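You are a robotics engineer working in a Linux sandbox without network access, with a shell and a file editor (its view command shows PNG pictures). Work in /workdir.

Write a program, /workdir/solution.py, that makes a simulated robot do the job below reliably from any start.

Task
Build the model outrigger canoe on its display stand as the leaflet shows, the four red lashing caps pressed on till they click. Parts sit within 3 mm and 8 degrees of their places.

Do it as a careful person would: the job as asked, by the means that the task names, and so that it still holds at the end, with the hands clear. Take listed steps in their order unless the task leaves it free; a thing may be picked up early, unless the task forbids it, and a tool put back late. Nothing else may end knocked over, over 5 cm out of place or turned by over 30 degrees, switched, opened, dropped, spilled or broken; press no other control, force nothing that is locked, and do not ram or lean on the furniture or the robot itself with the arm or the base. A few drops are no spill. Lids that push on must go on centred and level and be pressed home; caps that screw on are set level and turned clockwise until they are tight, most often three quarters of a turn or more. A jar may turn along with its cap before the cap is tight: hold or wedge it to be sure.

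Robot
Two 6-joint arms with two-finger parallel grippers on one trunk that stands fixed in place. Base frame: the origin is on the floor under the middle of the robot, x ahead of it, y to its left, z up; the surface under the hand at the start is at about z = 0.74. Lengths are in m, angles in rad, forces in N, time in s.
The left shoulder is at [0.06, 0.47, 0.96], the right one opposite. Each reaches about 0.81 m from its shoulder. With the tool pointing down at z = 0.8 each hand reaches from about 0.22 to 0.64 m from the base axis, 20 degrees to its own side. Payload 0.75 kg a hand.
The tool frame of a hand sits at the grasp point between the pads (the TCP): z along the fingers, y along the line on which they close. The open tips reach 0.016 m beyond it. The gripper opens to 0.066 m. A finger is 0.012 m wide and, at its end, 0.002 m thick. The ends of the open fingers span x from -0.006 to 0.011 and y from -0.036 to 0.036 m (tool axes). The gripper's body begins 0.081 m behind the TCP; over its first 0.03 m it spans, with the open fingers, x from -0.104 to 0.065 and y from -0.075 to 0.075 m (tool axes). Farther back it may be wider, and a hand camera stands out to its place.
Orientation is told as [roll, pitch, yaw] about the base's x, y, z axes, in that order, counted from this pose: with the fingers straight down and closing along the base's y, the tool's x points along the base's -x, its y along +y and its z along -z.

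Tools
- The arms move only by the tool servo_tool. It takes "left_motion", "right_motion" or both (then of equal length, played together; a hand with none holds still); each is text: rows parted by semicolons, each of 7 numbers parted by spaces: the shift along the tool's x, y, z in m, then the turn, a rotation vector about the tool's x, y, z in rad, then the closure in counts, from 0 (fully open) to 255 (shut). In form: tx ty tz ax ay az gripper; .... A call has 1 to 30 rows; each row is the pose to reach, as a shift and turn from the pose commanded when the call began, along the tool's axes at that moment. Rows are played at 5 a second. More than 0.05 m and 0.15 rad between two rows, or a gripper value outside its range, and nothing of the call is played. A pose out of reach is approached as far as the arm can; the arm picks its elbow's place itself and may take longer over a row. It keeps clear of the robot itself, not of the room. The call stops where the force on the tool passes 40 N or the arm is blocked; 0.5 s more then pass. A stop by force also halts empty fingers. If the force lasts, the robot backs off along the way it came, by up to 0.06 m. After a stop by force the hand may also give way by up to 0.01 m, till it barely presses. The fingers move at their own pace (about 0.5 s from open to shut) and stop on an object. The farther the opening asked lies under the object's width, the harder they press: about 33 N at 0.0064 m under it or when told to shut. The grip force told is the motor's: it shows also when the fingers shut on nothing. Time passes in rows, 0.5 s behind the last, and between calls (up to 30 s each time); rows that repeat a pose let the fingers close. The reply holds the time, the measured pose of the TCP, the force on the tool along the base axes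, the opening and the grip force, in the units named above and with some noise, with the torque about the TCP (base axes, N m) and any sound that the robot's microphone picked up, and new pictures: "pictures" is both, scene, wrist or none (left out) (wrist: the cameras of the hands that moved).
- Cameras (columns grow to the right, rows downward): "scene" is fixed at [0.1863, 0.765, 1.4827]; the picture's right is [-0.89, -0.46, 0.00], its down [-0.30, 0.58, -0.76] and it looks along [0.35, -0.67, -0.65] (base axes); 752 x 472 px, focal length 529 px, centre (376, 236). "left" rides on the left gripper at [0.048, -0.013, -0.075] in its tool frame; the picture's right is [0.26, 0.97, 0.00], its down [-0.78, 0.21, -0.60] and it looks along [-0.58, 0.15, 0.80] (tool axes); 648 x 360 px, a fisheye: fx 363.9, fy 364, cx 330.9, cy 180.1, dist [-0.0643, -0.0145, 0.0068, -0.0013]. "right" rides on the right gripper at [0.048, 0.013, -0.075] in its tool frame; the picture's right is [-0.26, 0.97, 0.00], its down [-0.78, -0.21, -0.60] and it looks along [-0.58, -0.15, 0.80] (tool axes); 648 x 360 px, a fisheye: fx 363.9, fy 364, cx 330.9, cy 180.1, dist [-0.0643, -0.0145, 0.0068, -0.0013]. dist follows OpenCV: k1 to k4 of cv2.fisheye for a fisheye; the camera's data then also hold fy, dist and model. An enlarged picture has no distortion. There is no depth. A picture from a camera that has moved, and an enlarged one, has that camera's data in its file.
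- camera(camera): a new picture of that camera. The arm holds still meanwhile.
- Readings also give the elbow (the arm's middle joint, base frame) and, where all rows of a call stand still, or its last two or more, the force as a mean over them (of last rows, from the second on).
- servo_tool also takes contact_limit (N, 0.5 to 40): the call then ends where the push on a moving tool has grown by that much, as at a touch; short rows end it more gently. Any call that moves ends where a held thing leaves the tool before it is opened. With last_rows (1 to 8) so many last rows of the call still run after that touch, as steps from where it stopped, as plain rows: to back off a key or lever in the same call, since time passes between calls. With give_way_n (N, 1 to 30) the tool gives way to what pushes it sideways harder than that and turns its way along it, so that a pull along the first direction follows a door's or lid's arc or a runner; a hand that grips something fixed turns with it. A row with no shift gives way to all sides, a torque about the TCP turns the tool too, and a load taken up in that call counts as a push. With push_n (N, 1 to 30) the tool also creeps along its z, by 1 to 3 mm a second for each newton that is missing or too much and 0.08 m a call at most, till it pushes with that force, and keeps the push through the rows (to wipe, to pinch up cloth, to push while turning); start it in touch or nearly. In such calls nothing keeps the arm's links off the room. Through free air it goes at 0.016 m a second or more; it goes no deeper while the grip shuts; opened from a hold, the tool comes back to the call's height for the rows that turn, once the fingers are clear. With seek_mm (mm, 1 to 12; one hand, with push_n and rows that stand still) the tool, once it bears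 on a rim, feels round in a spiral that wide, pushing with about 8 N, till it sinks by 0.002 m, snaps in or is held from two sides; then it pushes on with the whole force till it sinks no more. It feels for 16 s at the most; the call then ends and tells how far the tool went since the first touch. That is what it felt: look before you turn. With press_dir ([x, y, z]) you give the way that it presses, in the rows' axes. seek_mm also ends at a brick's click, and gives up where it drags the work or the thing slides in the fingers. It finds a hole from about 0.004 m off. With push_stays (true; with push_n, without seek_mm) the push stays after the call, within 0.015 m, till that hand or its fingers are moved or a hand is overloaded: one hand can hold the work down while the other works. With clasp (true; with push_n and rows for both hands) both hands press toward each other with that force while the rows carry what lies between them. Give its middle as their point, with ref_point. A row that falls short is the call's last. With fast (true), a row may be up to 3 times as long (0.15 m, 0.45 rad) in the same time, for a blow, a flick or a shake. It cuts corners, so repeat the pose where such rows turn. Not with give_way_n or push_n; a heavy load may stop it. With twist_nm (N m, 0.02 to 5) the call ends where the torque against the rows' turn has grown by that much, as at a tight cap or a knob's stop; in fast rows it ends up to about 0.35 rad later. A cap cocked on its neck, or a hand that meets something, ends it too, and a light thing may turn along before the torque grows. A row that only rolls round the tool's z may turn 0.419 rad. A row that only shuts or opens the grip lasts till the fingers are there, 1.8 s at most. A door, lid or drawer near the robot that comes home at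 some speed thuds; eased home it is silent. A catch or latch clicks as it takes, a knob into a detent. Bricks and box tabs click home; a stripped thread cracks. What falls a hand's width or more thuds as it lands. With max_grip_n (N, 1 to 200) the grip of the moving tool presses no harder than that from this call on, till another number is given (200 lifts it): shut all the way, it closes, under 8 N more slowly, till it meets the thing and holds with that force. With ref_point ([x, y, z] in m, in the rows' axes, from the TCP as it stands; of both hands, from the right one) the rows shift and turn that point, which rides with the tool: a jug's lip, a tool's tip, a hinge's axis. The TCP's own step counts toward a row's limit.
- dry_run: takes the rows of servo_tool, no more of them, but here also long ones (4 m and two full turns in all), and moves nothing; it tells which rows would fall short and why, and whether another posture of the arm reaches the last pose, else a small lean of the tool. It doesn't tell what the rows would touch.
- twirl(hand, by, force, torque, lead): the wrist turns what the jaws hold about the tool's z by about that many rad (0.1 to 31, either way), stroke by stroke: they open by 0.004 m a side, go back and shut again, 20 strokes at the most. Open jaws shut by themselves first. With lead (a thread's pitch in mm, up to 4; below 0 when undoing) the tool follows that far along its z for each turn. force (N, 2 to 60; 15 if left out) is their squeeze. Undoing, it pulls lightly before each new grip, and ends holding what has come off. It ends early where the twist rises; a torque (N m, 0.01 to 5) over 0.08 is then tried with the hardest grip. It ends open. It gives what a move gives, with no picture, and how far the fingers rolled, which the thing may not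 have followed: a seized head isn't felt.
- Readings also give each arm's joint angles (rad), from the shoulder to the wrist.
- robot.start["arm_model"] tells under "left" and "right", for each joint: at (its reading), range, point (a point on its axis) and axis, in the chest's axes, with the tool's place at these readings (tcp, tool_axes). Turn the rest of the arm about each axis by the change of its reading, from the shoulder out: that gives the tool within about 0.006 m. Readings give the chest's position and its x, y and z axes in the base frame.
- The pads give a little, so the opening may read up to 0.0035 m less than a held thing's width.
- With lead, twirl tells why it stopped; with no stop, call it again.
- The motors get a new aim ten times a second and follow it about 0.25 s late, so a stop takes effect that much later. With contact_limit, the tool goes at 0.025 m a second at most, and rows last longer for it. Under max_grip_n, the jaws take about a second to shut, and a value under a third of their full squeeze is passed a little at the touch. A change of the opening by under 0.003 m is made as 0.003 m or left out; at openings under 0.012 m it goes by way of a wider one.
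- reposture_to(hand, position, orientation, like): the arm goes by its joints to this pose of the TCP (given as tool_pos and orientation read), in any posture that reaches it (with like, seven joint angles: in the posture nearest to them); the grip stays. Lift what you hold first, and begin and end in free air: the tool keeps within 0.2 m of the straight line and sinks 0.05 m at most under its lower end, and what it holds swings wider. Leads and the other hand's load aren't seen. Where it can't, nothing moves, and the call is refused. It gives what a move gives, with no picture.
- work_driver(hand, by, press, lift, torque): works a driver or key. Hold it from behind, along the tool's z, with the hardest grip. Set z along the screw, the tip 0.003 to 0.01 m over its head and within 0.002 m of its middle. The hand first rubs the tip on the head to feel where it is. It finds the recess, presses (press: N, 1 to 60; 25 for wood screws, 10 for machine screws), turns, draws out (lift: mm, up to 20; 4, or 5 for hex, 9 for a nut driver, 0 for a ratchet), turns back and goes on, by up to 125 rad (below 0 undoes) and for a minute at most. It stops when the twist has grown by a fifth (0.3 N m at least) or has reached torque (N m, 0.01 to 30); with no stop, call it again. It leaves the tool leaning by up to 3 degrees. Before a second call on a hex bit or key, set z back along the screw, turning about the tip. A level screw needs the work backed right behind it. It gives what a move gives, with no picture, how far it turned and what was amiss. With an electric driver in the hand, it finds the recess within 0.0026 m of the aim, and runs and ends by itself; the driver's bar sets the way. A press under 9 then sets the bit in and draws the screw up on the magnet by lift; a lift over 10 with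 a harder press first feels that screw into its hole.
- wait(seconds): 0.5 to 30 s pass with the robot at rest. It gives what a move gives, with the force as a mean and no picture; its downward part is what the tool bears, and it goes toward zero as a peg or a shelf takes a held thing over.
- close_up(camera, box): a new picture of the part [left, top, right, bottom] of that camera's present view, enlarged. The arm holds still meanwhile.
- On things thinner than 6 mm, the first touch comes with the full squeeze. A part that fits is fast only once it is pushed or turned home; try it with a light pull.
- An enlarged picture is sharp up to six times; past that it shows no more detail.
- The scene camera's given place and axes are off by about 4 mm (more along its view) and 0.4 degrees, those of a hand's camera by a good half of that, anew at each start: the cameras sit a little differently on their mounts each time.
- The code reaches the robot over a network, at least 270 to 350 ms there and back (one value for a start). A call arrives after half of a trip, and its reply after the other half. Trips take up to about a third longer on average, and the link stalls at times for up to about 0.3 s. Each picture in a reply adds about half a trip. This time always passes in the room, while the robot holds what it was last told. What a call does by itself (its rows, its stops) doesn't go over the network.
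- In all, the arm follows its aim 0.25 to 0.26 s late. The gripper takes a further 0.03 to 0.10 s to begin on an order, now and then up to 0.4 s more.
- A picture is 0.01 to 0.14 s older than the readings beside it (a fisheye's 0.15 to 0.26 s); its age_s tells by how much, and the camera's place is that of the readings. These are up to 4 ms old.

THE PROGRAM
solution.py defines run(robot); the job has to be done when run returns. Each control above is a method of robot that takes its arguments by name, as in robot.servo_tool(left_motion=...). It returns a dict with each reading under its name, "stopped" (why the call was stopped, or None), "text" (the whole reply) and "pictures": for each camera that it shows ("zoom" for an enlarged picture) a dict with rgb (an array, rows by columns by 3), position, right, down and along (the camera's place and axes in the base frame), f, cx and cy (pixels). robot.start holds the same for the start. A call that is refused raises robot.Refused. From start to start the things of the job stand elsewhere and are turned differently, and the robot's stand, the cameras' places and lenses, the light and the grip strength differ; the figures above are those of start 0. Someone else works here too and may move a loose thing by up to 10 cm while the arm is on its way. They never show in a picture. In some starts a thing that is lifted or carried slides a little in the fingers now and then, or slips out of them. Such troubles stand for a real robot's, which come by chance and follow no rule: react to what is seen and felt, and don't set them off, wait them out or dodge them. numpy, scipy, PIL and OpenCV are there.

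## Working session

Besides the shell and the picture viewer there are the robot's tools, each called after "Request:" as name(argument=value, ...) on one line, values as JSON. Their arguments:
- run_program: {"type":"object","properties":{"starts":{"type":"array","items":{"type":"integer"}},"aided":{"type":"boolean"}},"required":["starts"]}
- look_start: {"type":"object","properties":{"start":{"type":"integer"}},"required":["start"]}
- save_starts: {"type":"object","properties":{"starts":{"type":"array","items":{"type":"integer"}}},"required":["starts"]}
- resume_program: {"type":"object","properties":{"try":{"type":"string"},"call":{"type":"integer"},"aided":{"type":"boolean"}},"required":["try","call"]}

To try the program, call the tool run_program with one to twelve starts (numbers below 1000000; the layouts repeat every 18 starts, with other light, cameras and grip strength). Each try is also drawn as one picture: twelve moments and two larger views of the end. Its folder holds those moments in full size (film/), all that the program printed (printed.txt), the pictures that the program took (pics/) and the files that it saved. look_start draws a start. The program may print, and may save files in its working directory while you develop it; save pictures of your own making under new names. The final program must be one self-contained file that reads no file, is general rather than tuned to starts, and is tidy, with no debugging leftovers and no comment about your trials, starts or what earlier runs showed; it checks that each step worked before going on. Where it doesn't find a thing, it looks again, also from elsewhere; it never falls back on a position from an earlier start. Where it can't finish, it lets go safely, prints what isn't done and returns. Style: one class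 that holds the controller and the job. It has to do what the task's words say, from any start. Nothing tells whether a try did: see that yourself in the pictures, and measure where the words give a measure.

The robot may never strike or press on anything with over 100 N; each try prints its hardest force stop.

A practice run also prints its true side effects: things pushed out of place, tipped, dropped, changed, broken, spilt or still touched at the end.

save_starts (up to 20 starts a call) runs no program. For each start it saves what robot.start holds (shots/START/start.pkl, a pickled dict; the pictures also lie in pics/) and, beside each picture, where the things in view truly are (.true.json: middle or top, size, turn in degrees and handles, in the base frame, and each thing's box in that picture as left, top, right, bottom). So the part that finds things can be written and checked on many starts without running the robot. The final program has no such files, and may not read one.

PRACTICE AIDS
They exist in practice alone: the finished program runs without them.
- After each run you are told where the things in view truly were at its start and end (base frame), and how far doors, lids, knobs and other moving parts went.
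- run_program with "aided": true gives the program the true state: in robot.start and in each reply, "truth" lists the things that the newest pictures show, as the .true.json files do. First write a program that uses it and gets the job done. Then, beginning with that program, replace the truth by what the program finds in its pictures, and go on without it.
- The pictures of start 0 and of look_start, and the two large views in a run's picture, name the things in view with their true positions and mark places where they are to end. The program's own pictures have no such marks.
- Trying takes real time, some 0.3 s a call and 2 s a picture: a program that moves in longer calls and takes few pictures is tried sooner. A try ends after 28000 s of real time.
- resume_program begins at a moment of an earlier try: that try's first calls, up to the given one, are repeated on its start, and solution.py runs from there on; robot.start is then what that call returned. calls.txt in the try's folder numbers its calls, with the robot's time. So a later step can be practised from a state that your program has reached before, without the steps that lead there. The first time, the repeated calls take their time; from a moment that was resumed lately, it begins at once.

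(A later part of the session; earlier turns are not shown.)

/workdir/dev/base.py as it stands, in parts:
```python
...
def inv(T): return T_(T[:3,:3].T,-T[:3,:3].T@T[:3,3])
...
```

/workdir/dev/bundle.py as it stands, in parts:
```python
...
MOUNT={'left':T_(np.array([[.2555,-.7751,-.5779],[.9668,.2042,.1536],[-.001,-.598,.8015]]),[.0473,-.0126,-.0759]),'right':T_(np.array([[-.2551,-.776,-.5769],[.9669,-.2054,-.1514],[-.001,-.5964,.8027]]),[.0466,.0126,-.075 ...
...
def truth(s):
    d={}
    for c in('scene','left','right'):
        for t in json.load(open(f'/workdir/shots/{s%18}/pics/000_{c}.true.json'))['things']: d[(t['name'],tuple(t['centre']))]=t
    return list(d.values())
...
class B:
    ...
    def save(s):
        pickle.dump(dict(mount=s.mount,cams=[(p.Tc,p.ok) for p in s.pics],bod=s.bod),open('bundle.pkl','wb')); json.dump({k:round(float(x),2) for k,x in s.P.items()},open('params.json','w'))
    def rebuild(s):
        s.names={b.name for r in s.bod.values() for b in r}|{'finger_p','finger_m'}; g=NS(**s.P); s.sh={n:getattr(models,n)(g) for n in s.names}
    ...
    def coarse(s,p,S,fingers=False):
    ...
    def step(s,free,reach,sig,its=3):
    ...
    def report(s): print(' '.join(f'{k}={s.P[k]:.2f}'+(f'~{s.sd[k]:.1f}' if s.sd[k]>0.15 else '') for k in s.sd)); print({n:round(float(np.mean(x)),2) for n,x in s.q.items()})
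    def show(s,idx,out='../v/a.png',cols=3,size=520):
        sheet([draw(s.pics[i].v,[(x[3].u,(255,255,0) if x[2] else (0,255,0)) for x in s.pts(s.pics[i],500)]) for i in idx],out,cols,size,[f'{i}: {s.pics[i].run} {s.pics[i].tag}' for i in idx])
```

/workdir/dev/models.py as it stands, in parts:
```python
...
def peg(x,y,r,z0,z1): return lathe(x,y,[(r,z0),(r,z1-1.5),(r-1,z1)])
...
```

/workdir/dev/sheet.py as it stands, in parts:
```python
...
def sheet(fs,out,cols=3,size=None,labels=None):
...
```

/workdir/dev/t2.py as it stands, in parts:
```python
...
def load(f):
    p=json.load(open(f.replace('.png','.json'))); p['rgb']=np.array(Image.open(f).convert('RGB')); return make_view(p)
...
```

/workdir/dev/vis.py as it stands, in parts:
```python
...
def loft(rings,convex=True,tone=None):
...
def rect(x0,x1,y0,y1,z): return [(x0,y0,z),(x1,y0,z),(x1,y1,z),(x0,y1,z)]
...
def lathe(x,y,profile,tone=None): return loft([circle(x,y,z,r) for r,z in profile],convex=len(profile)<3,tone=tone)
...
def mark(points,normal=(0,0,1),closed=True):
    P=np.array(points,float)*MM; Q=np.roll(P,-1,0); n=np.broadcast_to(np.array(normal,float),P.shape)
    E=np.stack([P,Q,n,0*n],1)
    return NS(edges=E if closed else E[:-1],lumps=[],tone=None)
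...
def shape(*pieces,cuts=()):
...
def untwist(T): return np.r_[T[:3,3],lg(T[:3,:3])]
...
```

View /workdir/v/leaf.png

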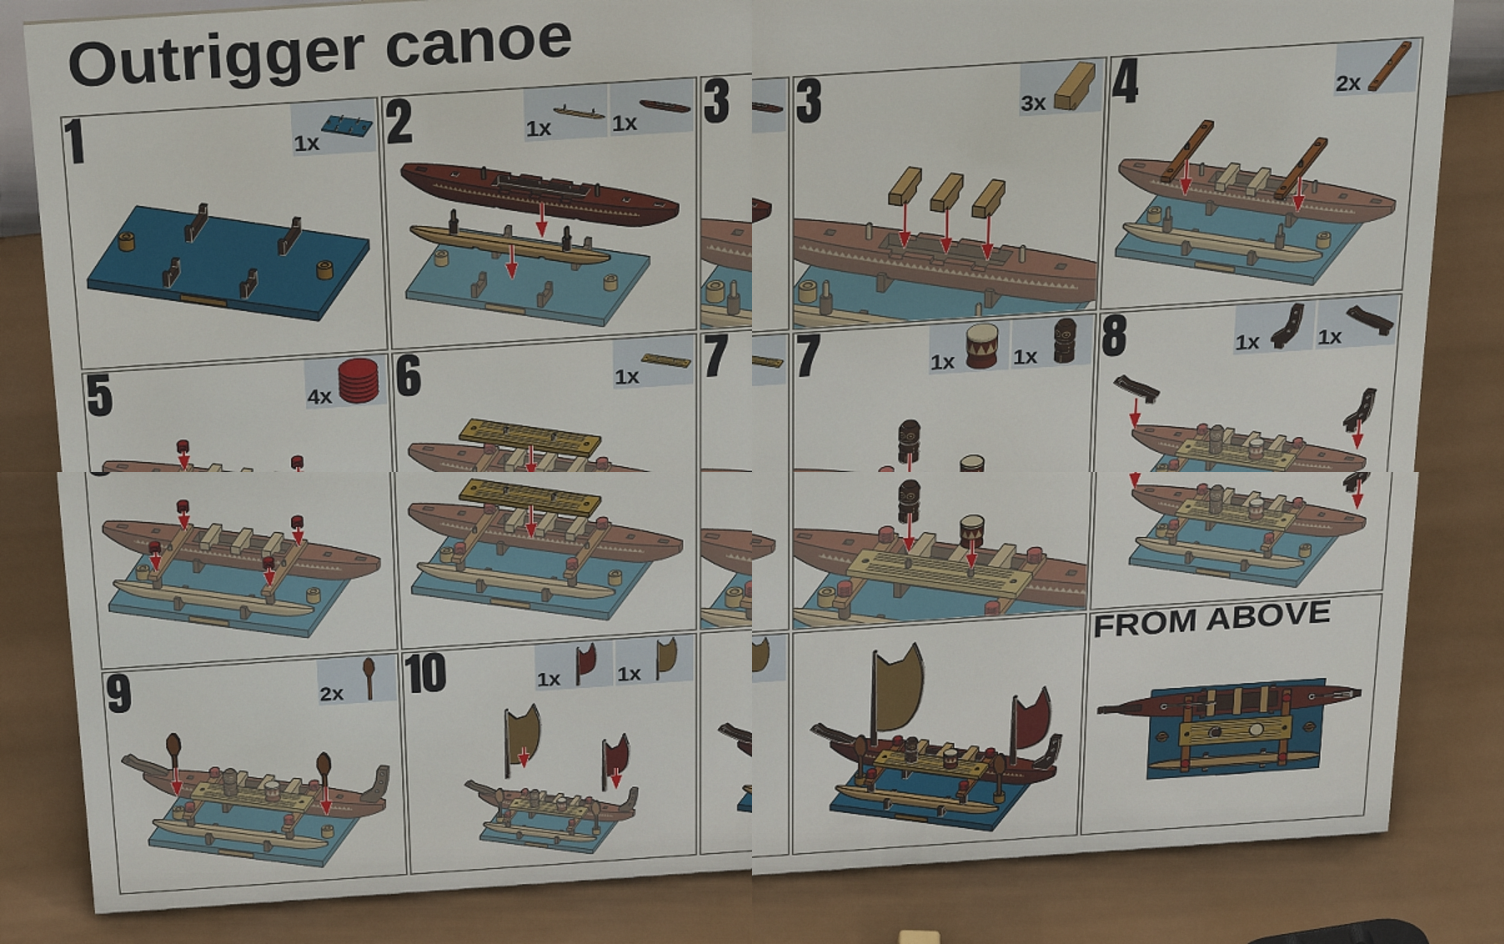

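View /workdir/start0/pics/000_scene.png

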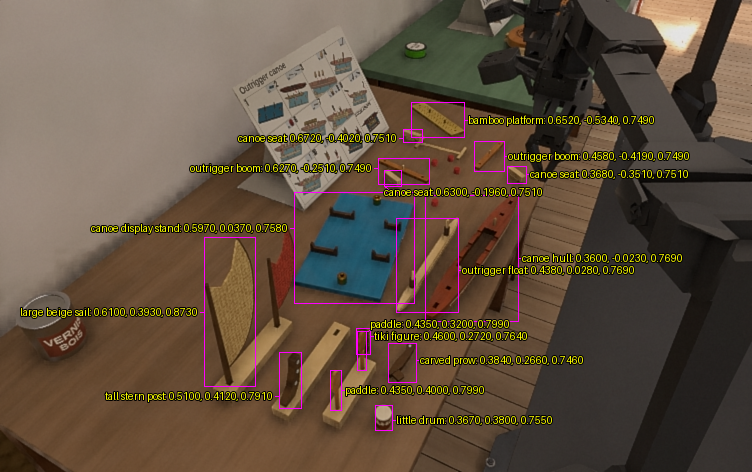

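```bash
cd /workdir/dev; cat t2.py sheet.py logsheet.py; ls ../v; python -c "
from bundle import *
for s in range(18):
    print(s, ' | '.join('%s %.2f %.2f %d'%(t['name'].split()[-1][:5],*t['centre'][:2],t['yaw']) for t in sorted(truth(s),key=lambda t:t['name']) if t['name'] in ('canoe display stand','canoe hull','outrigger float','carved prow','tiki figure','little drum','bamboo platform','large beige sail')))
print(truth(0)[0])
"
```

```text
from models import *; from sheet import sheet; import json,glob,time
from PIL import Image
def load(f):
    p=json.load(open(f.replace('.png','.json'))); p['rgb']=np.array(Image.open(f).convert('RGB')); return make_view(p)
def fitcam(v,bodies,S,Tc=None,coarse=True):
    Tc=v.T.copy() if Tc is None else Tc
    def pts():
        I=inv(Tc); B=[(s,I@T) for s,T in bodies]
        o=[outline(v,s,T,B[:i]+B[i+1:]) for i,(s,T) in enumerate(B)]
        return np.concatenate([x.u for x in o]),np.concatenate([x.n for x in o]),np.concatenate([x.P for x in o])
    if coarse:
        for k in(1,0.1):
            u,n,P=pts(); r=hunt(v,u,n,motion(v,P),S*k); Tc=Tc@inv(twist(r[0][1]))
    for reach,sig in((10,5),(6,3),(4,1.5)):
        u,n,P=pts(); J=np.einsum('ni,nij->nj',n,motion(v,P)); off,st=crossings(v,u,n,reach); d=np.zeros(6)
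        for it in range(4):
            r,w=match(off,st,J@d,sig); d=np.linalg.solve((J.T*w)@J+np.linalg.inv(S),(J.T*w)@r)
        Tc=Tc@inv(twist(d))
    return Tc,pts()[0],w.mean()
if __name__=='__main__':
    np.set_printoptions(precision=4,suppress=True,linewidth=170)
    fs=sorted(glob.glob('../runs/006_start6/pics/*zoom.png'))[:3]; ims=[]
    for f in fs:
        v=load(f); t=time.time()
        B=[(shape(box(-150,150,-87.5,87.5,0,12)),T_(rz(np.radians(-89)),[.491,.002,.74]))]
        Tc,u,w=fitcam(v,B,np.diag(np.r_[[.006]*3,[.05]*3]**2)); print(time.time()-t,w,untwist(inv(v.T)@Tc))
        ims.append(draw(v,[(outline(v,stand(P),inv(Tc)@B[0][1],count=900).u,(255,255,0))]))
    ims.append(np.dstack([v.edge*255]*3).astype(np.uint8))
    sheet(ims,'../v/a.png',2)
import sys
from PIL import Image, ImageDraw
def sheet(fs,out,cols=3,size=None,labels=None):
    ims=[Image.open(f).convert('RGB') if isinstance(f,str) else Image.fromarray(f) for f in fs]
    if size: ims=[i.resize((size,int(size*i.height/i.width)),Image.LANCZOS) for i in ims]
    w=max(i.width for i in ims); h=max(i.height for i in ims)
    W=Image.new('RGB',(w*cols,h*((len(ims)+cols-1)//cols)))
    for k,i in enumerate(ims):
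        t=labels[k] if labels else (fs[k].split('/')[-1] if isinstance(fs[k],str) else str(k))
        ImageDraw.Draw(i).text((3,3),t,fill=(255,255,0)); W.paste(i,((k%cols)*w,(k//cols)*h))
    W.save(out)
if __name__=='__main__': sheet(sys.argv[4:],sys.argv[1],int(sys.argv[2]),int(sys.argv[3]))
import sys,pickle; from sheet import sheet
L=pickle.load(open(sys.argv[1],'rb')); idx=eval(sys.argv[5]) if len(sys.argv)>5 else range(len(L))
print([(i,l['tag']) for i,l in enumerate(L)])
sheet([L[i]['pic']['rgb'] for i in idx],sys.argv[2],int(sys.argv[3]),int(sys.argv[4]),[f"{i} {L[i]['tag']}" for i in idx])
a.png
all0.png
all1.png
all2.png
b.png
leaf.png
0 platf 0.65 -0.53 -31 | stand 0.60 0.04 -78 | hull 0.36 -0.02 -95 | prow 0.38 0.27 66 | sail 0.61 0.39 -90 | drum 0.37 0.38 145 | float 0.44 0.03 -91 | figur 0.46 0.27 -43
1 platf 0.66 -0.44 148 | stand 0.64 0.09 -95 | hull 0.41 0.07 -93 | prow 0.56 0.32 -90 | sail 0.66 0.44 -90 | drum 0.40 0.51 40 | float 0.48 0.12 -95 | figur 0.60 0.39 85
2 platf 0.52 -0.49 25 | stand 0.57 0.05 -90 | hull 0.36 0.06 91 | prow 0.34 0.33 -85 | sail 0.61 0.44 -90 | drum 0.68 0.31 -43 | float 0.43 0.08 -90 | figur 0.60 0.23 -164
3 platf 0.61 -0.37 33 | stand 0.58 0.11 -98 | hull 0.37 0.10 -90 | prow 0.55 0.40 -114 | sail 0.61 0.49 -90 | drum 0.30 0.27 92 | float 0.43 0.10 -86 | figur 0.38 0.56 -90
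4 platf 0.53 -0.43 -66 | stand 0.52 0.05 -90 | hull 0.32 0.03 -87 | prow 0.52 0.23 158 | sail 0.56 0.44 -90 | drum 0.30 0.27 162 | float 0.38 0.08 -91 | figur 0.43 0.25 -78
5 platf 0.60 -0.30 1 | stand 0.66 0.18 -5 | hull 0.37 0.14 -93 | prow 0.67 0.48 -141 | sail 0.61 0.49 -90 | drum 0.35 0.47 163 | float 0.45 0.17 -92 | figur 0.48 0.39 -34
6 platf 0.56 -0.46 -93 | stand 0.49 0.00 -89 | hull 0.28 -0.10 -91 | prow 0.40 0.52 170 | sail 0.51 0.39 -90 | drum 0.56 0.30 -178 | float 0.34 0.01 -92 | figur 0.43 0.23 -106
7 platf 0.49 -0.46 -175 | stand 0.54 0.01 -94 | hull 0.32 0.00 -90 | prow 0.26 0.12 95 | sail 0.56 0.39 -90 | drum 0.32 0.37 -172 | float 0.38 0.03 -89 | figur 0.50 0.46 -160
8 platf 0.57 -0.47 67 | stand 0.57 0.00 -90 | hull 0.36 0.03 -90 | prow 0.56 0.18 -5 | sail 0.61 0.39 -90 | drum 0.65 0.22 86 | float 0.43 0.04 -83 | figur 0.41 0.25 98
9 platf 0.67 -0.41 -124 | stand 0.63 0.11 -96 | hull 0.41 0.05 -90 | prow 0.42 0.33 166 | sail 0.66 0.44 -90 | drum 0.43 0.52 29 | float 0.47 0.07 -86 | figur 0.61 0.42 -107
10 platf 0.47 -0.38 180 | stand 0.52 0.04 -85 | hull 0.30 0.13 -92 | prow 0.29 0.52 170 | sail 0.56 0.44 -90 | drum 0.36 0.51 70 | float 0.38 0.01 -97 | figur 0.50 0.27 -27
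11 platf 0.56 -0.37 1 | stand 0.54 -0.00 73 | hull 0.32 0.08 -87 | prow 0.40 0.55 -113 | sail 0.56 0.44 -90 | drum 0.44 0.21 -82 | float 0.39 0.05 -90 | figur 0.58 0.20 -90
12 platf 0.51 -0.44 -9 | stand 0.54 -0.03 -102 | hull 0.32 -0.04 -90 | prow 0.29 0.32 -134 | sail 0.56 0.34 -90 | drum 0.37 0.20 -98 | float 0.39 -0.04 -89 | figur 0.27 0.02 5
13 platf 0.54 -0.28 -9 | stand 0.65 0.10 177 | hull 0.32 0.06 -90 | prow 0.32 0.53 -163 | sail 0.56 0.44 -90 | drum 0.27 0.08 -19 | float 0.41 0.07 -78 | figur 0.50 0.23 87
14 platf 0.56 -0.34 13 | stand 0.53 0.07 -88 | hull 0.32 0.09 -88 | prow 0.53 0.57 -29 | sail 0.56 0.44 -90 | drum 0.41 0.26 -27 | float 0.40 0.07 -92 | figur 0.67 0.33 -99
15 platf 0.58 -0.49 -127 | stand 0.51 -0.01 -91 | hull 0.30 -0.01 98 | prow 0.66 0.08 -145 | sail 0.56 0.39 -90 | drum 0.68 0.35 53 | float 0.39 0.00 -90 | figur 0.40 0.44 91
16 platf 0.56 -0.50 1 | stand 0.51 -0.08 -92 | hull 0.29 -0.11 -91 | prow 0.67 -0.16 87 | sail 0.56 0.29 -90 | drum 0.50 0.35 58 | float 0.36 -0.03 -88 | figur 0.30 0.18 142
17 platf 0.51 -0.44 81 | stand 0.54 0.08 -95 | hull 0.31 0.16 -94 | prow 0.29 0.43 -124 | sail 0.56 0.44 -90 | drum 0.51 0.28 -80 | float 0.40 0.13 -91 | figur 0.64 0.43 -146
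{'name': 'canoe display stand', 'centre': [0.597, 0.037, 0.758], 'size': [0.3, 0.175, 0.036], 'yaw': -78.0, 'tilt': 0, 'foot_top_z': [0.74, 0.776], 'box': [439, 32, 629, 228]}
```

```bash
cd /workdir/dev; python - <<'E'
import json
P=json.load(open('params.json')); P.update(fi_z=16,fi_a0=-1.5,fi_b0=8.5,fi_i0=0,fi_t0=1.2,fi_a1=-22,fi_b1=25,fi_i1=5,fi_t1=22); json.dump(P,open('params.json','w'))
from bundle import *
b=B()
sheet([b.pics[i].v.rgb for i in (7,8,9,10,11,12,13,14,15,16,17,30)],'../v/a.png',4,490,[str(i) for i in (7,8,9,10,11,12,13,14,15,16,17,30)])
E
```

```text
(no output)
```

View /workdir/v/a.png

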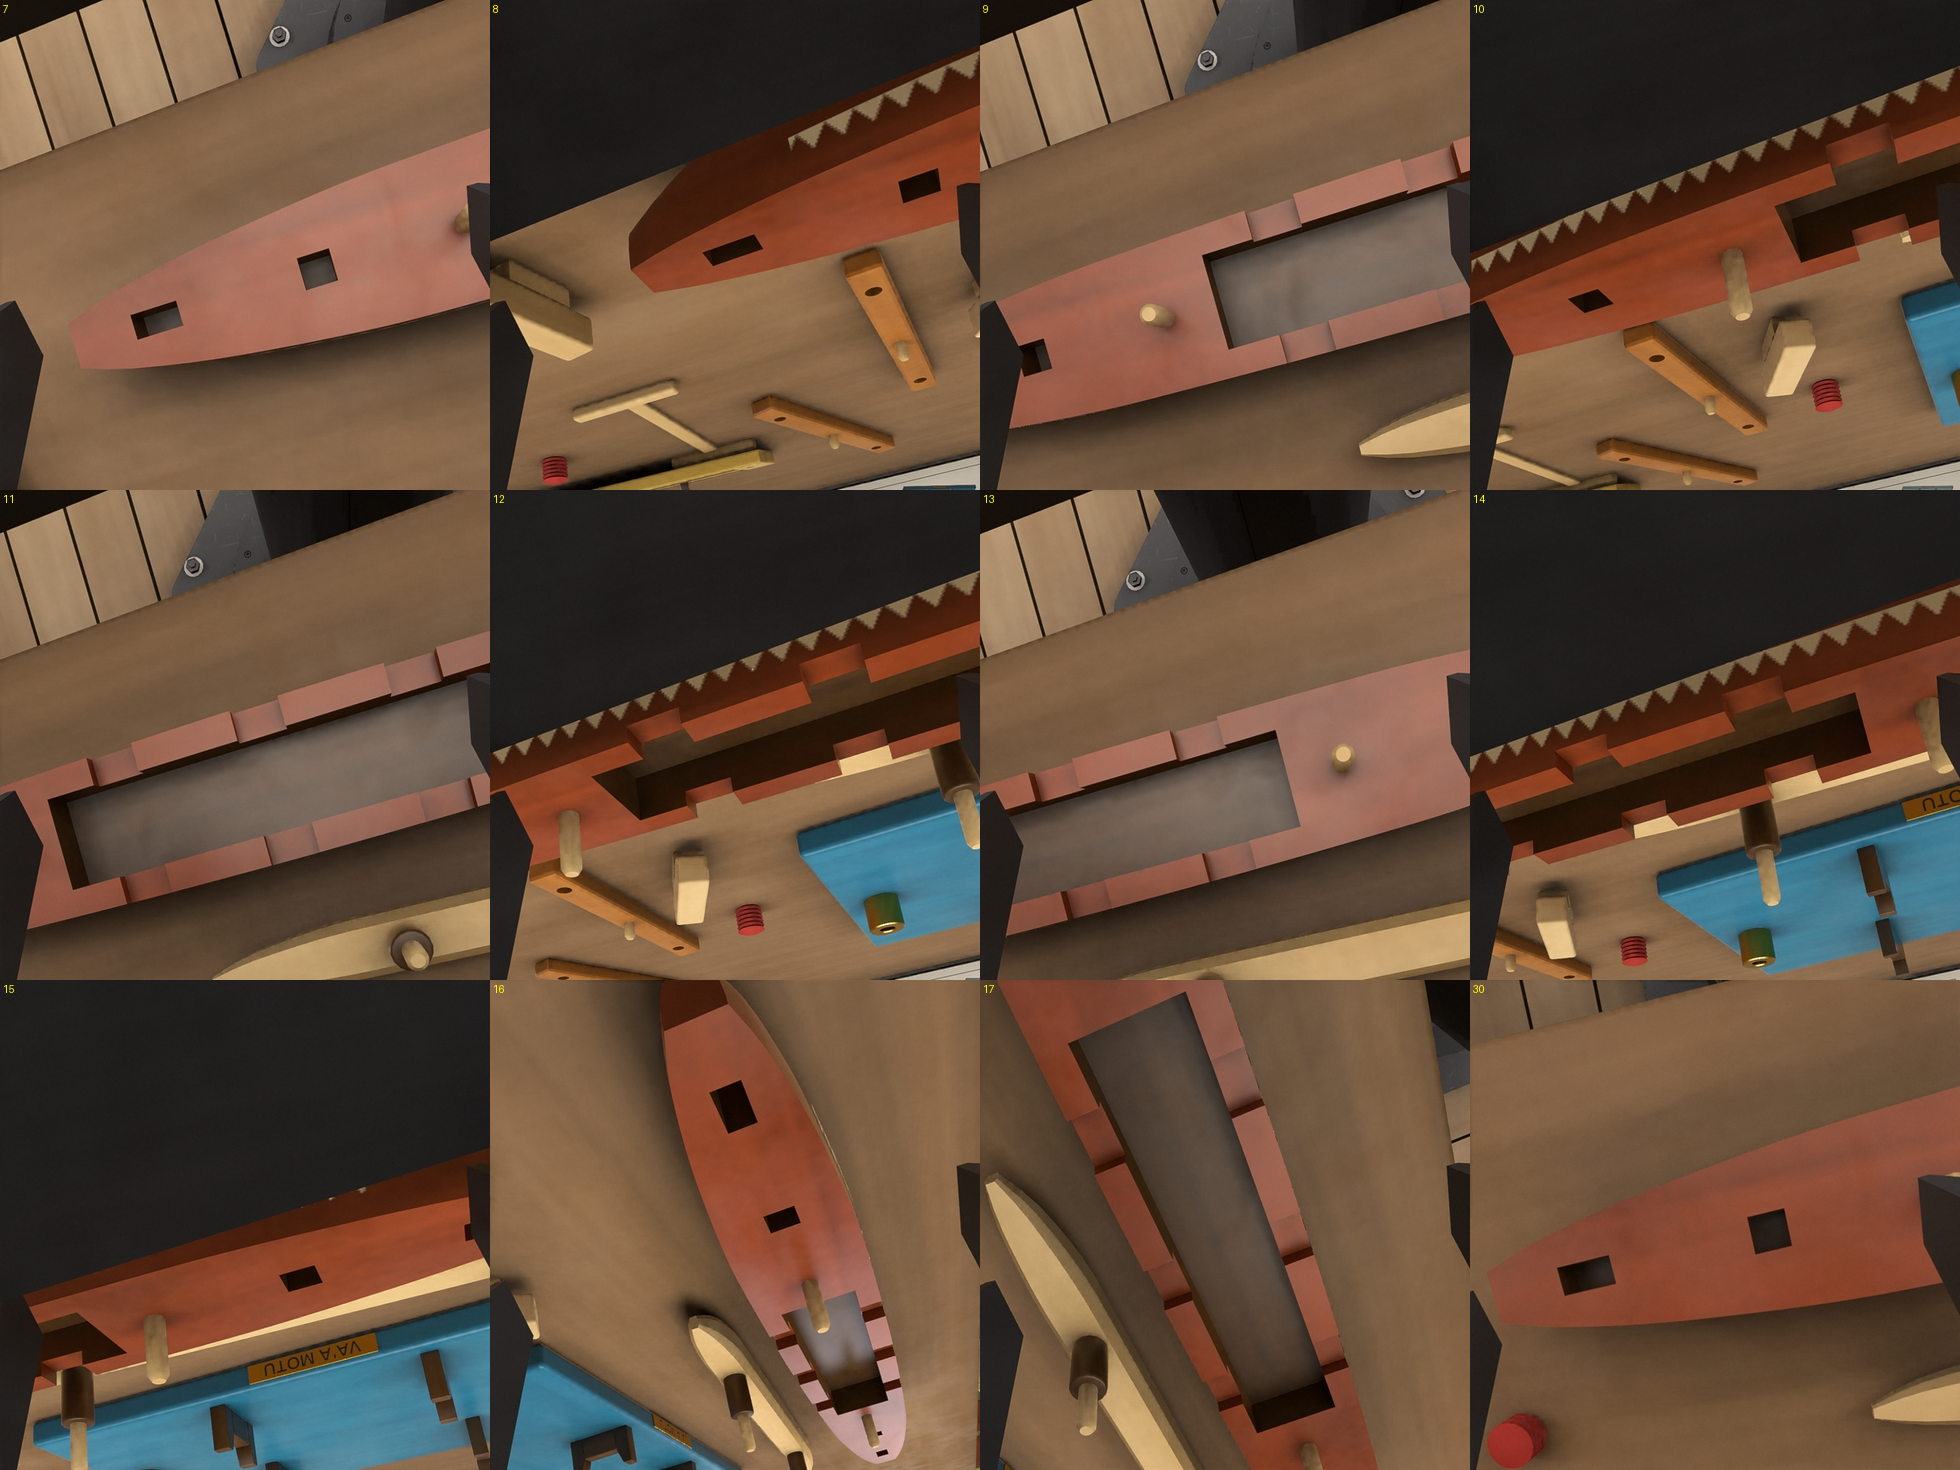

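```bash
cd /workdir/dev; cat >> models.py <<'E'
def rings_x(stations): return loft([[(x,y,z) for y,z in ring] for x,ring in stations])
def hull(g):
    X=(0,70,110,140,165,185,205); W=[getattr(g,f'hu_w{i}') for i in range(7)]; Z=[0,0,g.hu_b2,g.hu_b3,g.hu_b4,g.hu_b5,g.hu_b6]; h=g.hu_z
    st=[(s*x,[(w,h),(-w,h),(-w*g.hu_k1,z+(h-z)*0.35),(-w*g.hu_k2,z),(w*g.hu_k2,z),(w*g.hu_k1,z+(h-z)*0.35)]) for s in(-1,1) for x,w,z in list(zip(X,W,Z))[1:][::s]]
    parts=[rings_x(st)]+[peg(s*g.hu_px,0,g.hu_pr,h,59) for s in(-1,1)]
    for x,a,b in((g.hu_m1,g.hu_mw,g.hu_mw),(g.hu_m2,g.hu_mw2,g.hu_mw2),(g.hu_e1,g.hu_ex,g.hu_ey),(g.hu_e2,g.hu_ex2,g.hu_ey2)): parts.append(mark(rect(x-a,x+a,-b,b,h)))
    parts.append(mark(rect(-g.hu_cx,g.hu_cx,-g.hu_cy,g.hu_cy,h))); cuts=[]
    for x in(-g.hu_n,0,g.hu_n):
        cuts.append((x-g.hu_nw+0.5,x+g.hu_nw-0.5,-30,30,h-1,h+1))
        for s in(-1,1):
            for k in(-1,1): parts.append(mark([(x+k*g.hu_nw,s*g.hu_cy,h),(x+k*g.hu_nw,s*W[1],h)],closed=False))
    return shape(*parts,cuts=cuts)
def float_(g):
    X=(90,115,135,150); W=[getattr(g,f'fl_w{i}') for i in range(4)]; c=g.fl_z/2
    st=[(s*x,[(w*a,c+w/W[0]*c*b) for a,b in((g.fl_k,1),(-g.fl_k,1),(-1,g.fl_k2),(-1,-g.fl_k2),(-g.fl_k,-1),(g.fl_k,-1),(1,-g.fl_k2),(1,g.fl_k2))]) for s in(-1,1) for x,w in list(zip(X,W))[::s]]
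    return shape(rings_x(st),*[p for s in(-1,1) for p in(lathe(s*g.fl_px,0,[(g.fl_pr,g.fl_z),(g.fl_pr,g.fl_pz)]),peg(s*g.fl_px,0,g.fl_qr,g.fl_pz,59))])
E
python - <<'E'
import json
P=json.load(open('params.json')); P.update(hu_w0=23.5,hu_w1=23.4,hu_w2=22,hu_w3=19,hu_w4=15.5,hu_w5=11,hu_w6=5.5,hu_b2=0,hu_b3=3,hu_b4=9,hu_b5=17,hu_b6=30,hu_k1=0.88,hu_k2=0.6,hu_ex2=6,hu_ey2=3.5,hu_ex=6,hu_ey=3.5,hu_m1=-135,hu_m2=135,hu_e1=-181,hu_e2=181,hu_cx=65,hu_cy=14,
 fl_w0=10,fl_w1=9,fl_w2=6,fl_w3=2,fl_k=0.6,fl_k2=0.5,fl_z=18); json.dump(P,open('params.json','w'))
E
python - <<'E'
from bundle import *
b=B()
for k in b.mount: b.mount[k]=MOUNT[k[1]].copy()
S=np.diag(np.r_[[.007]*3,[.05]*3]**2)
for i in list(range(7,26))+list(range(30,39)):
    p=b.pics[i]; p.Tc=p.v.T.copy(); print(i,round(b.coarse(p,S),2),untwist(inv(p.v.T)@p.Tc).round(3))
b.save(); b.show([7,8,9,10,12,14,16,17,18,19,20,21],cols=4,size=480)
E
```

```text
7 0.63 [ 0.001  0.009 -0.016  0.083  0.011  0.085]
8 0.53 [-0.007  0.008  0.012 -0.006 -0.125  0.047]
9 0.65 [ 0.     0.013 -0.009  0.097 -0.037  0.064]
10 0.62 [-0.007  0.008  0.01   0.004 -0.128  0.054]
11 0.51 [-0.006  0.    -0.012  0.029 -0.015  0.066]
12 0.52 [-0.008  0.008  0.01   0.013 -0.124  0.048]
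13 0.55 [-0.011  0.01  -0.012  0.066 -0.006  0.051]
14 0.6 [-0.006  0.009  0.01   0.026 -0.126  0.034]
15 0.64 [-0.007  0.01   0.012  0.051 -0.118  0.033]
16 0.64 [-0.002  0.006 -0.002 -0.062 -0.049  0.111]
17 0.61 [ 0.001 -0.005 -0.009 -0.    -0.017  0.12 ]
18 0.57 [-0.002  0.017 -0.008  0.105 -0.043  0.049]
19 0.51 [-0.007  0.011  0.003  0.075 -0.078  0.074]
20 0.56 [-0.006  0.011  0.007  0.077 -0.083  0.06 ]
21 0.54 [-0.005  0.004 -0.01  -0.037 -0.027  0.148]
22 0.73 [-0.009  0.011 -0.009  0.09   0.02   0.066]
23 0.71 [-0.009  0.008  0.008  0.018 -0.114  0.094]
24 0.59 [-0.006  0.007 -0.007 -0.062 -0.033  0.113]
25 0.86 [-0.011  0.001 -0.011  0.017  0.08   0.112]
30 0.65 [ 0.007  0.     0.004 -0.011  0.058 -0.042]
31 0.59 [ 0.011 -0.009 -0.013 -0.004  0.101 -0.044]
32 0.7 [ 0.007 -0.007 -0.017 -0.008  0.106 -0.03 ]
33 0.68 [ 0.006 -0.007 -0.014 -0.019  0.109 -0.029]
34 0.69 [ 0.006 -0.007 -0.016 -0.03   0.097 -0.018]
35 0.62 [-0.003 -0.009  0.    -0.005  0.042 -0.1  ]
36 0.55 [-0.004 -0.006 -0.005 -0.044  0.034 -0.074]
37 0.54 [ 0.006 -0.008 -0.01  -0.051  0.083 -0.044]
38 0.5 [ 0.005 -0.012 -0.007 -0.064  0.082 -0.018]
```

View /workdir/v/a.png

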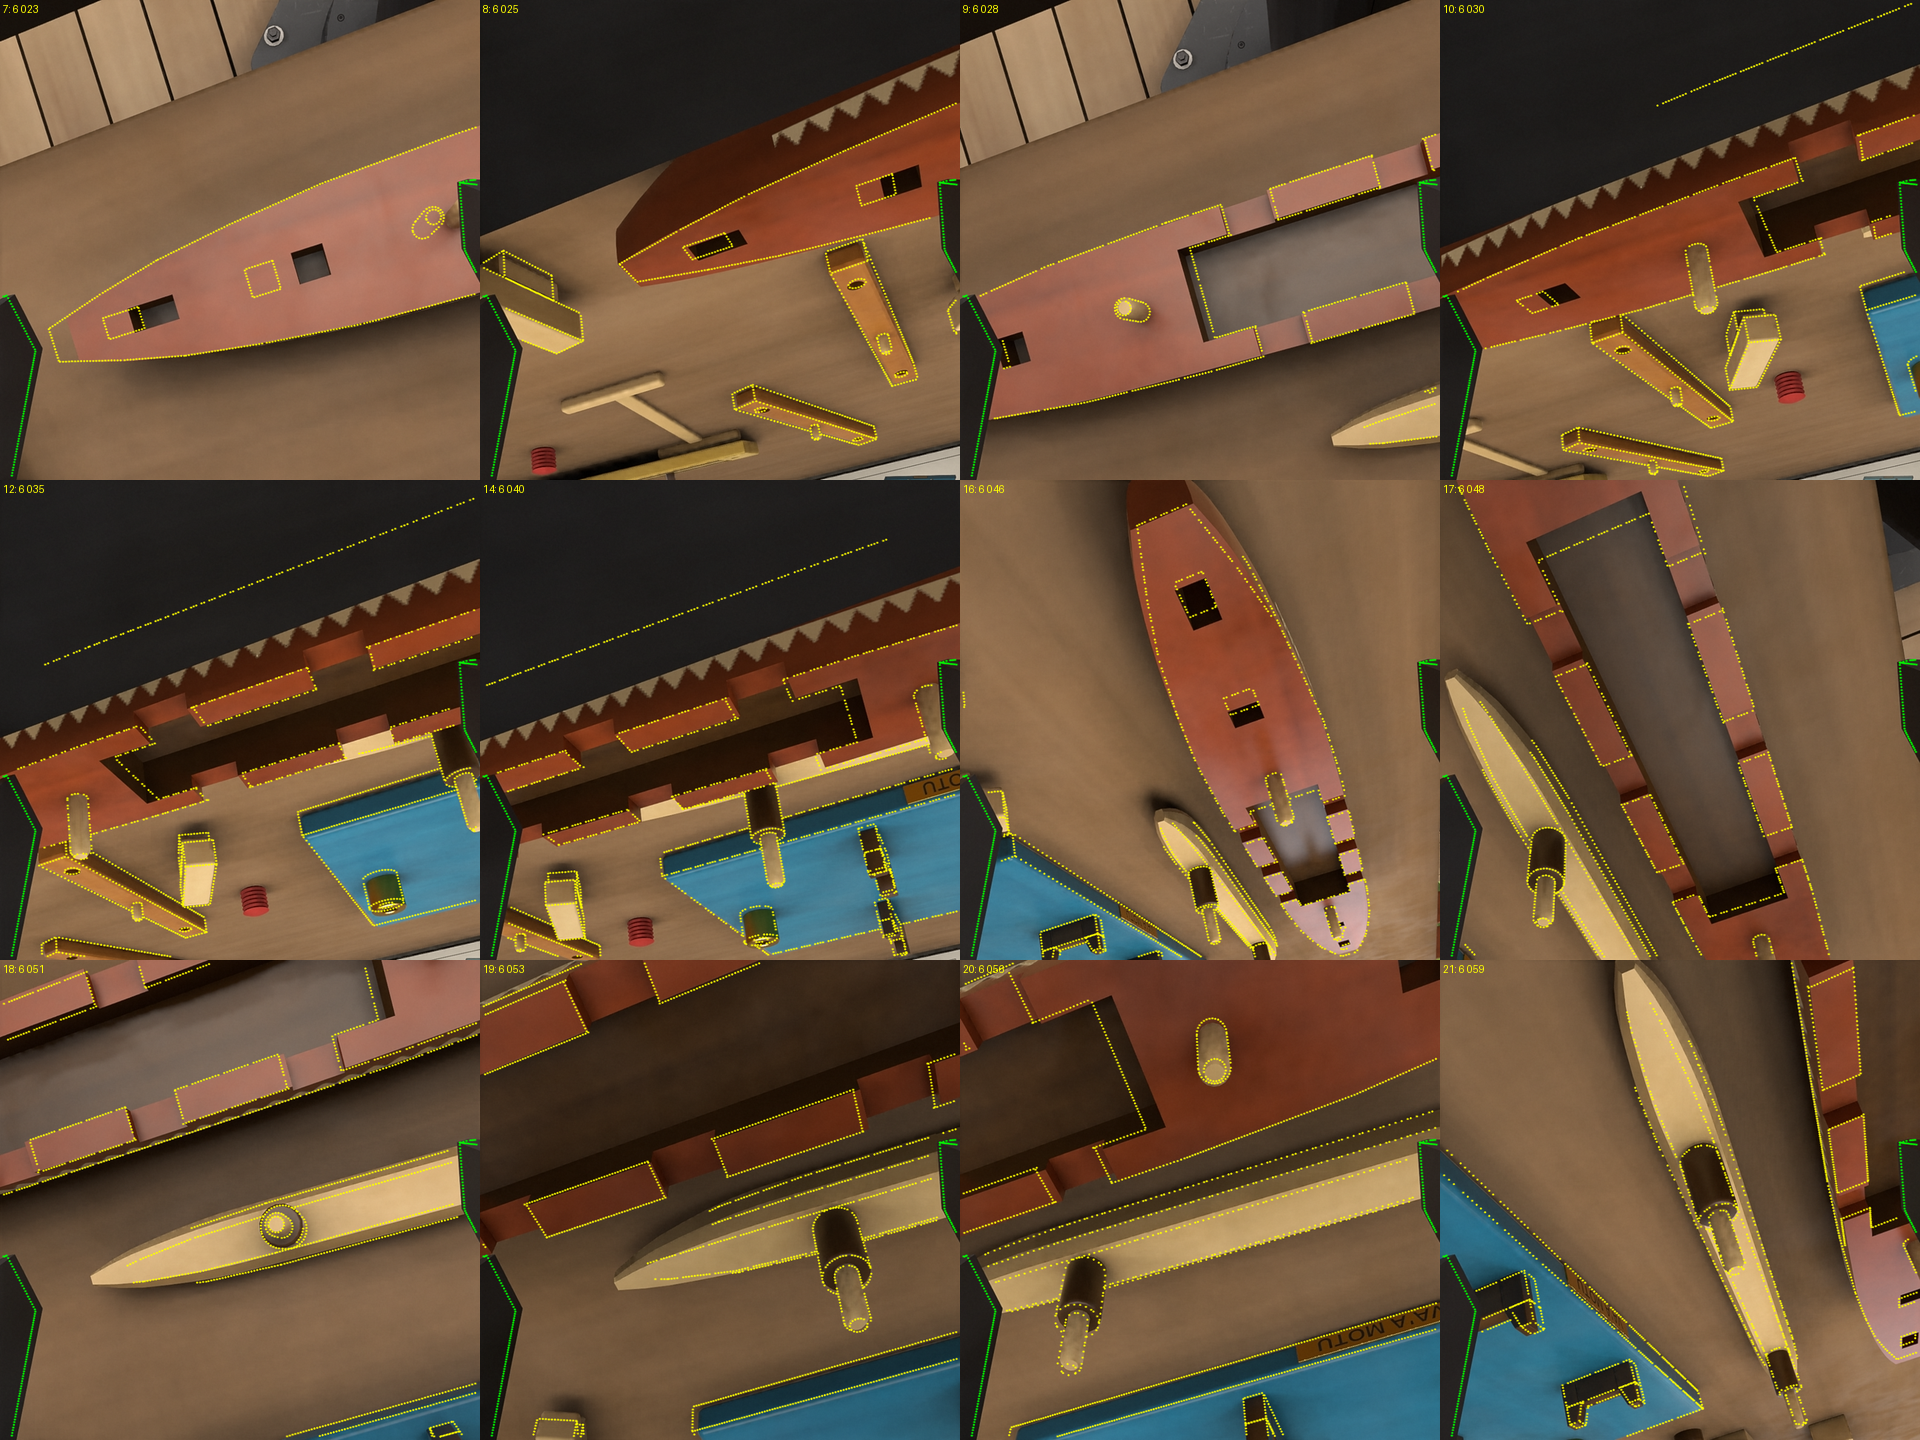

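```bash
cd /workdir/dev; sed -i 's/def rings_x(stations): return loft(\[\[(x,y,z) for y,z in ring\] for x,ring in stations\])/def rings_x(stations): return loft([[(x,y,z) for y,z in ring] for x,ring in stations],convex=False)/' models.py
python - <<'E'
from bundle import *
b=B()
b.P.update(hu_cx=70,hu_m1=-128,hu_m2=128,hu_e1=-178,hu_e2=178,hu_w6=7.5,hu_w5=13,hu_w4=17,hu_w3=20); b.rebuild()
S=np.diag(np.r_[[.007]*3,[.05]*3]**2)
for i in list(range(7,26))+list(range(30,39)):
    p=b.pics[i]; b.coarse(p,S*0.3); p.ok=True
fr=['hu_','fl_','bo_','se_']
for reach,sig in((12,6),(10,4),(8,3),(6,2),(4,1.5)): b.step(fr,reach,sig)
b.report(); b.save(); b.show([7,8,9,16,18,19,21,22,25,31,34,35],cols=4,size=480)
E
```

```text
hu_z=39.56 hu_px=85.13 hu_m1=-128.37~0.2 hu_m2=128.31 hu_mw=4.78 hu_mw2=4.72 hu_e1=-178.67~1.2 hu_e2=178.13 hu_ex=6.43~1.1 hu_ey=3.50~0.6 hu_cx=69.03 hu_cy=14.43 hu_n=46.07 hu_nw=7.35 hu_nz=34.00~4.0 hu_pr=2.98 hu_w0=23.50~4.0 hu_w1=23.33 hu_w2=21.73 hu_w3=19.34 hu_w4=16.21 hu_w5=12.81 fl_z=17.67 fl_pz=39.17 fl_pr=5.98 fl_px=85.19 fl_w=7.00~4.0 fl_qr=2.98 bo_h=8.84 bo_hy=57.97~0.2 bo_hr=3.33 bo_pr=2.60 bo_w=7.09 bo_l=74.68~0.2 se_z=9.44 se_y=14.08~0.2 se_w=6.88 se_l=25.95 se_bw=7.02 se_h=21.71 hu_w6=7.21 hu_b2=0.80~0.2 hu_b3=0.84~0.2 hu_b4=4.96~0.3 hu_b5=13.71~0.3 hu_b6=25.56~0.3 hu_k1=0.92 hu_k2=0.60 hu_ex2=7.23 hu_ey2=3.75 fl_w0=10.01 fl_w1=9.41 fl_w2=6.55 fl_w3=2.91 fl_k=0.72 fl_k2=0.57
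{'stand': 0.71, 'float_': 0.76, 'finger_p': 0.56, 'finger_m': 0.62, 'hull': 0.76, 'boom': 0.76, 'seat': 0.71}
```

View /workdir/v/a.png

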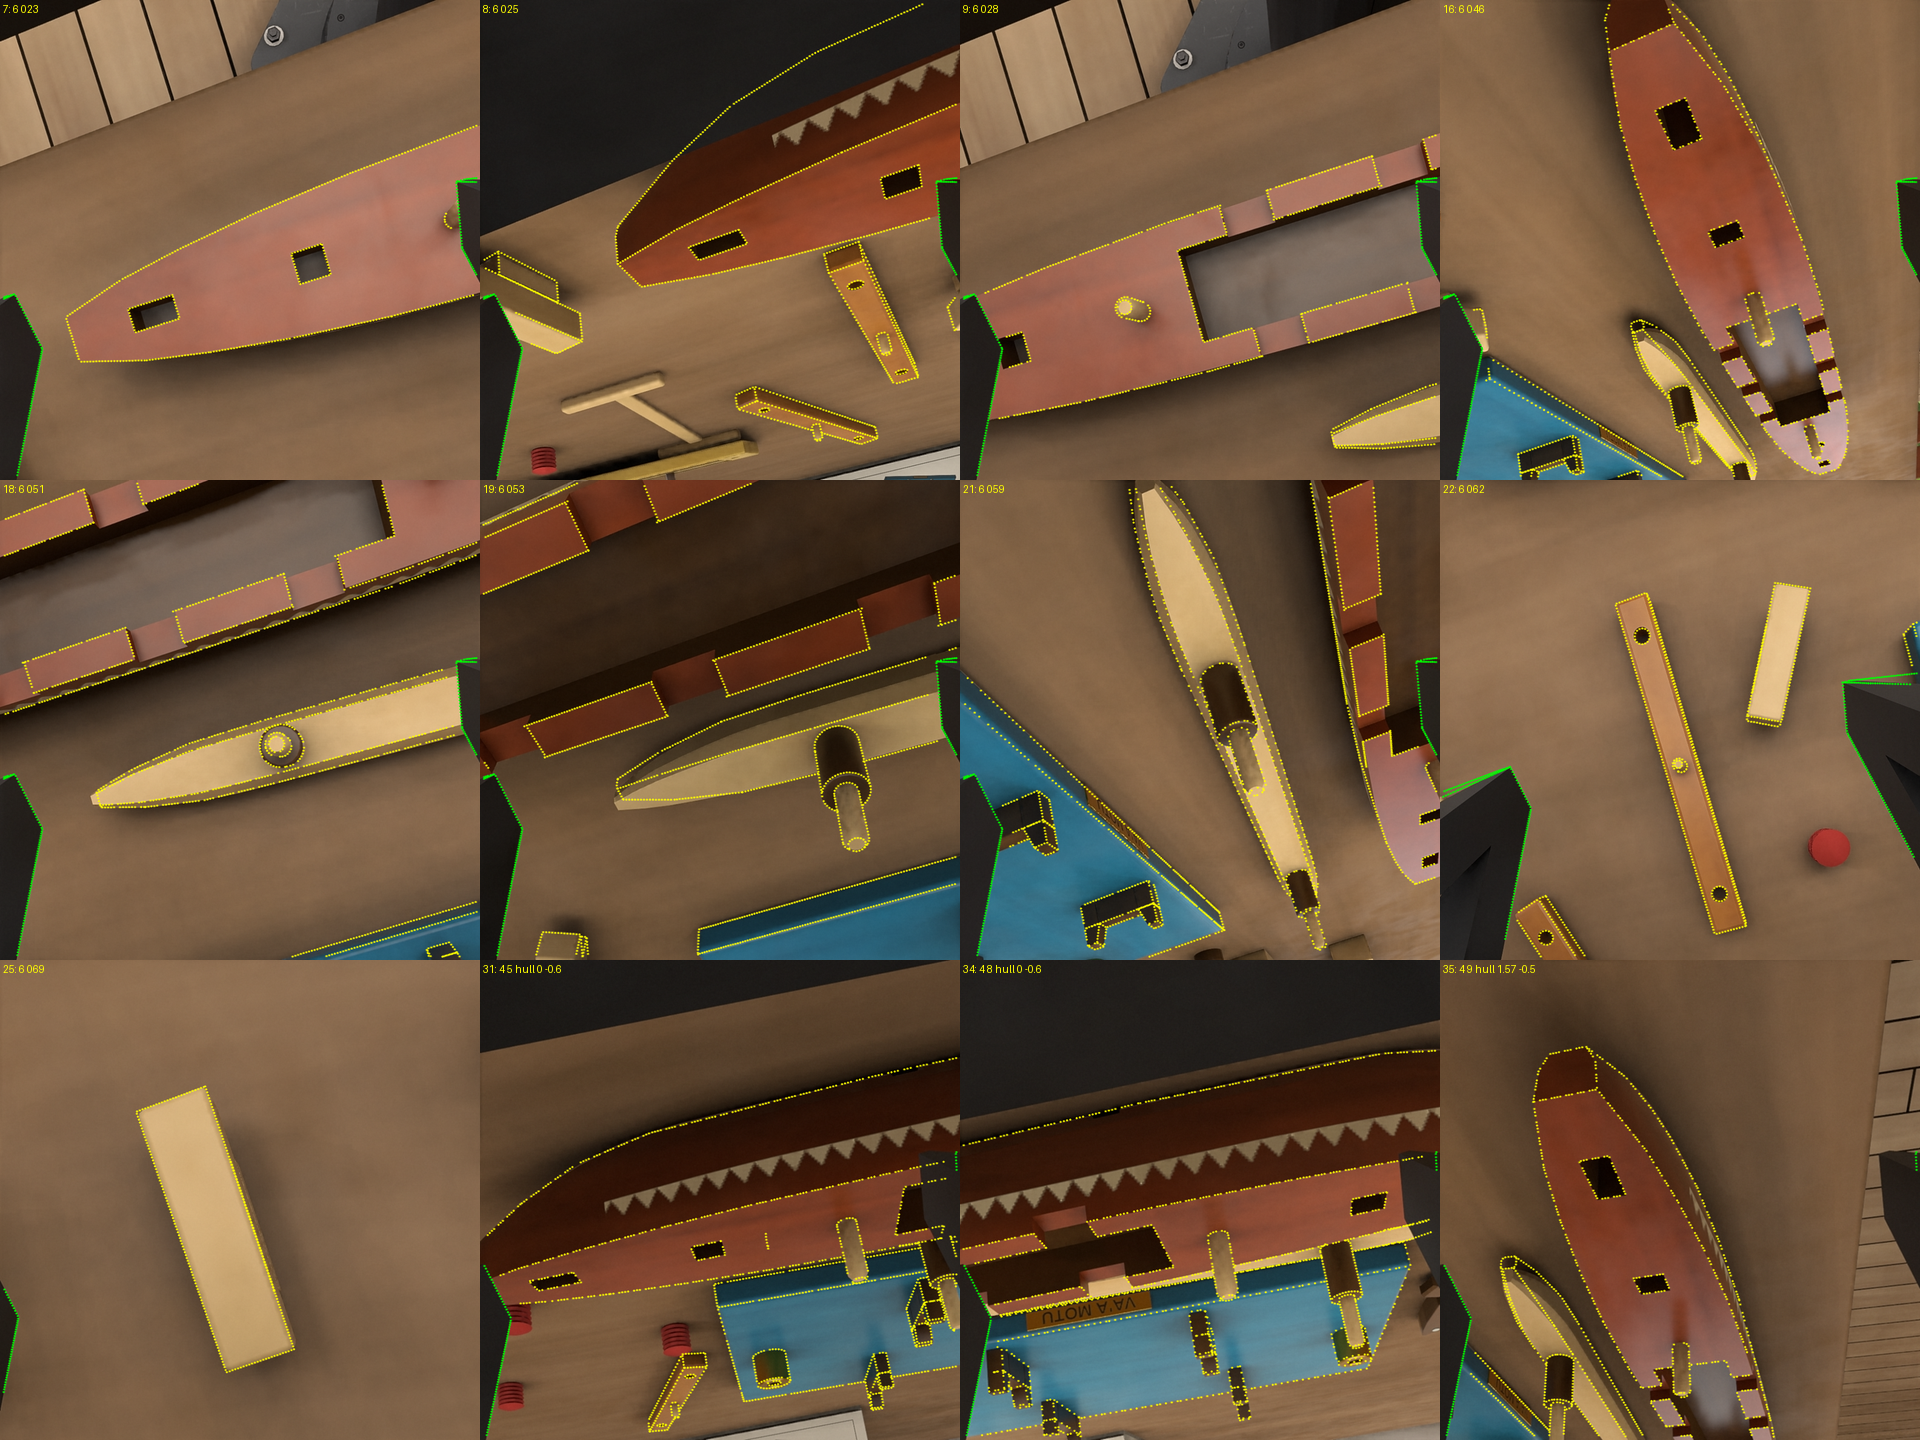

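```bash
cd /workdir/dev; python - <<'E'
from bundle import *
b=B()
idx=[39,40,41,42,43,45,46,47,48,49,50,51,52,60,61,72]
sheet([b.pics[i].v.rgb for i in idx],'../v/a.png',4,480,[f'{i} {b.pics[i].tag}' for i in idx])
print([(i,p.tag) for i,p in enumerate(b.pics) if i>58])
E
```

```text
[(59, '6 canoe seat 0.6 -0.5'), (60, '7 bamboo platform 0.4 0.3'), (61, '8 bamboo platform 0.4 -0.5'), (62, '9 bamboo platform 2.0 -0.3'), (63, '10 bamboo platform 2.0 0.5'), (64, '11 outrigger boom -0.1 -0.5'), (65, '12 outrigger boom 1.5 -0.3'), (66, '13 gripper 0 0'), (67, '14 gripper 0 255'), (68, '15 gripper 1.57 0'), (69, '16 gripper 1.57 255'), (70, '17 gripper -1.57 0'), (71, '18 gripper -1.57 255'), (72, '19 sail 0.0 -0.9'), (73, '20 sail 0.5 -0.9'), (74, '21 sail 0.9 -0.5'), (75, '0 fingers 0'), (76, '1 fingers 60'), (77, '2 fingers 120'), (78, '3 fingers 180'), (79, '4 fingers 220'), (80, '5 fingers 255'), (81, '6 canoe seat 0.7 0.3'), (82, '7 canoe seat 2.3 -0.3'), (83, '8 canoe seat 2.3 0.5'), (84, '9 bamboo platform 0.1 0.3'), (85, '10 bamboo platform 1.7 -0.3'), (86, '11 bamboo platform 1.7 0.5'), (87, '12 outrigger boom 2.0 -0.3'), (88, '13 outrigger boom 2.0 0.5'), (89, '14 gripper 0 0'), (90, '15 gripper 0 255'), (91, '16 gripper 1.57 0'), (92, '17 gripper 1.57 255'), (93, '18 gripper -1.57 0'), (94, '19 gripper -1.57 255'), (95, '20 sail 0.0 -0.9'), (96, '21 sail 0.5 -0.9'), (97, '22 sail 0.9 -0.5')]
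```

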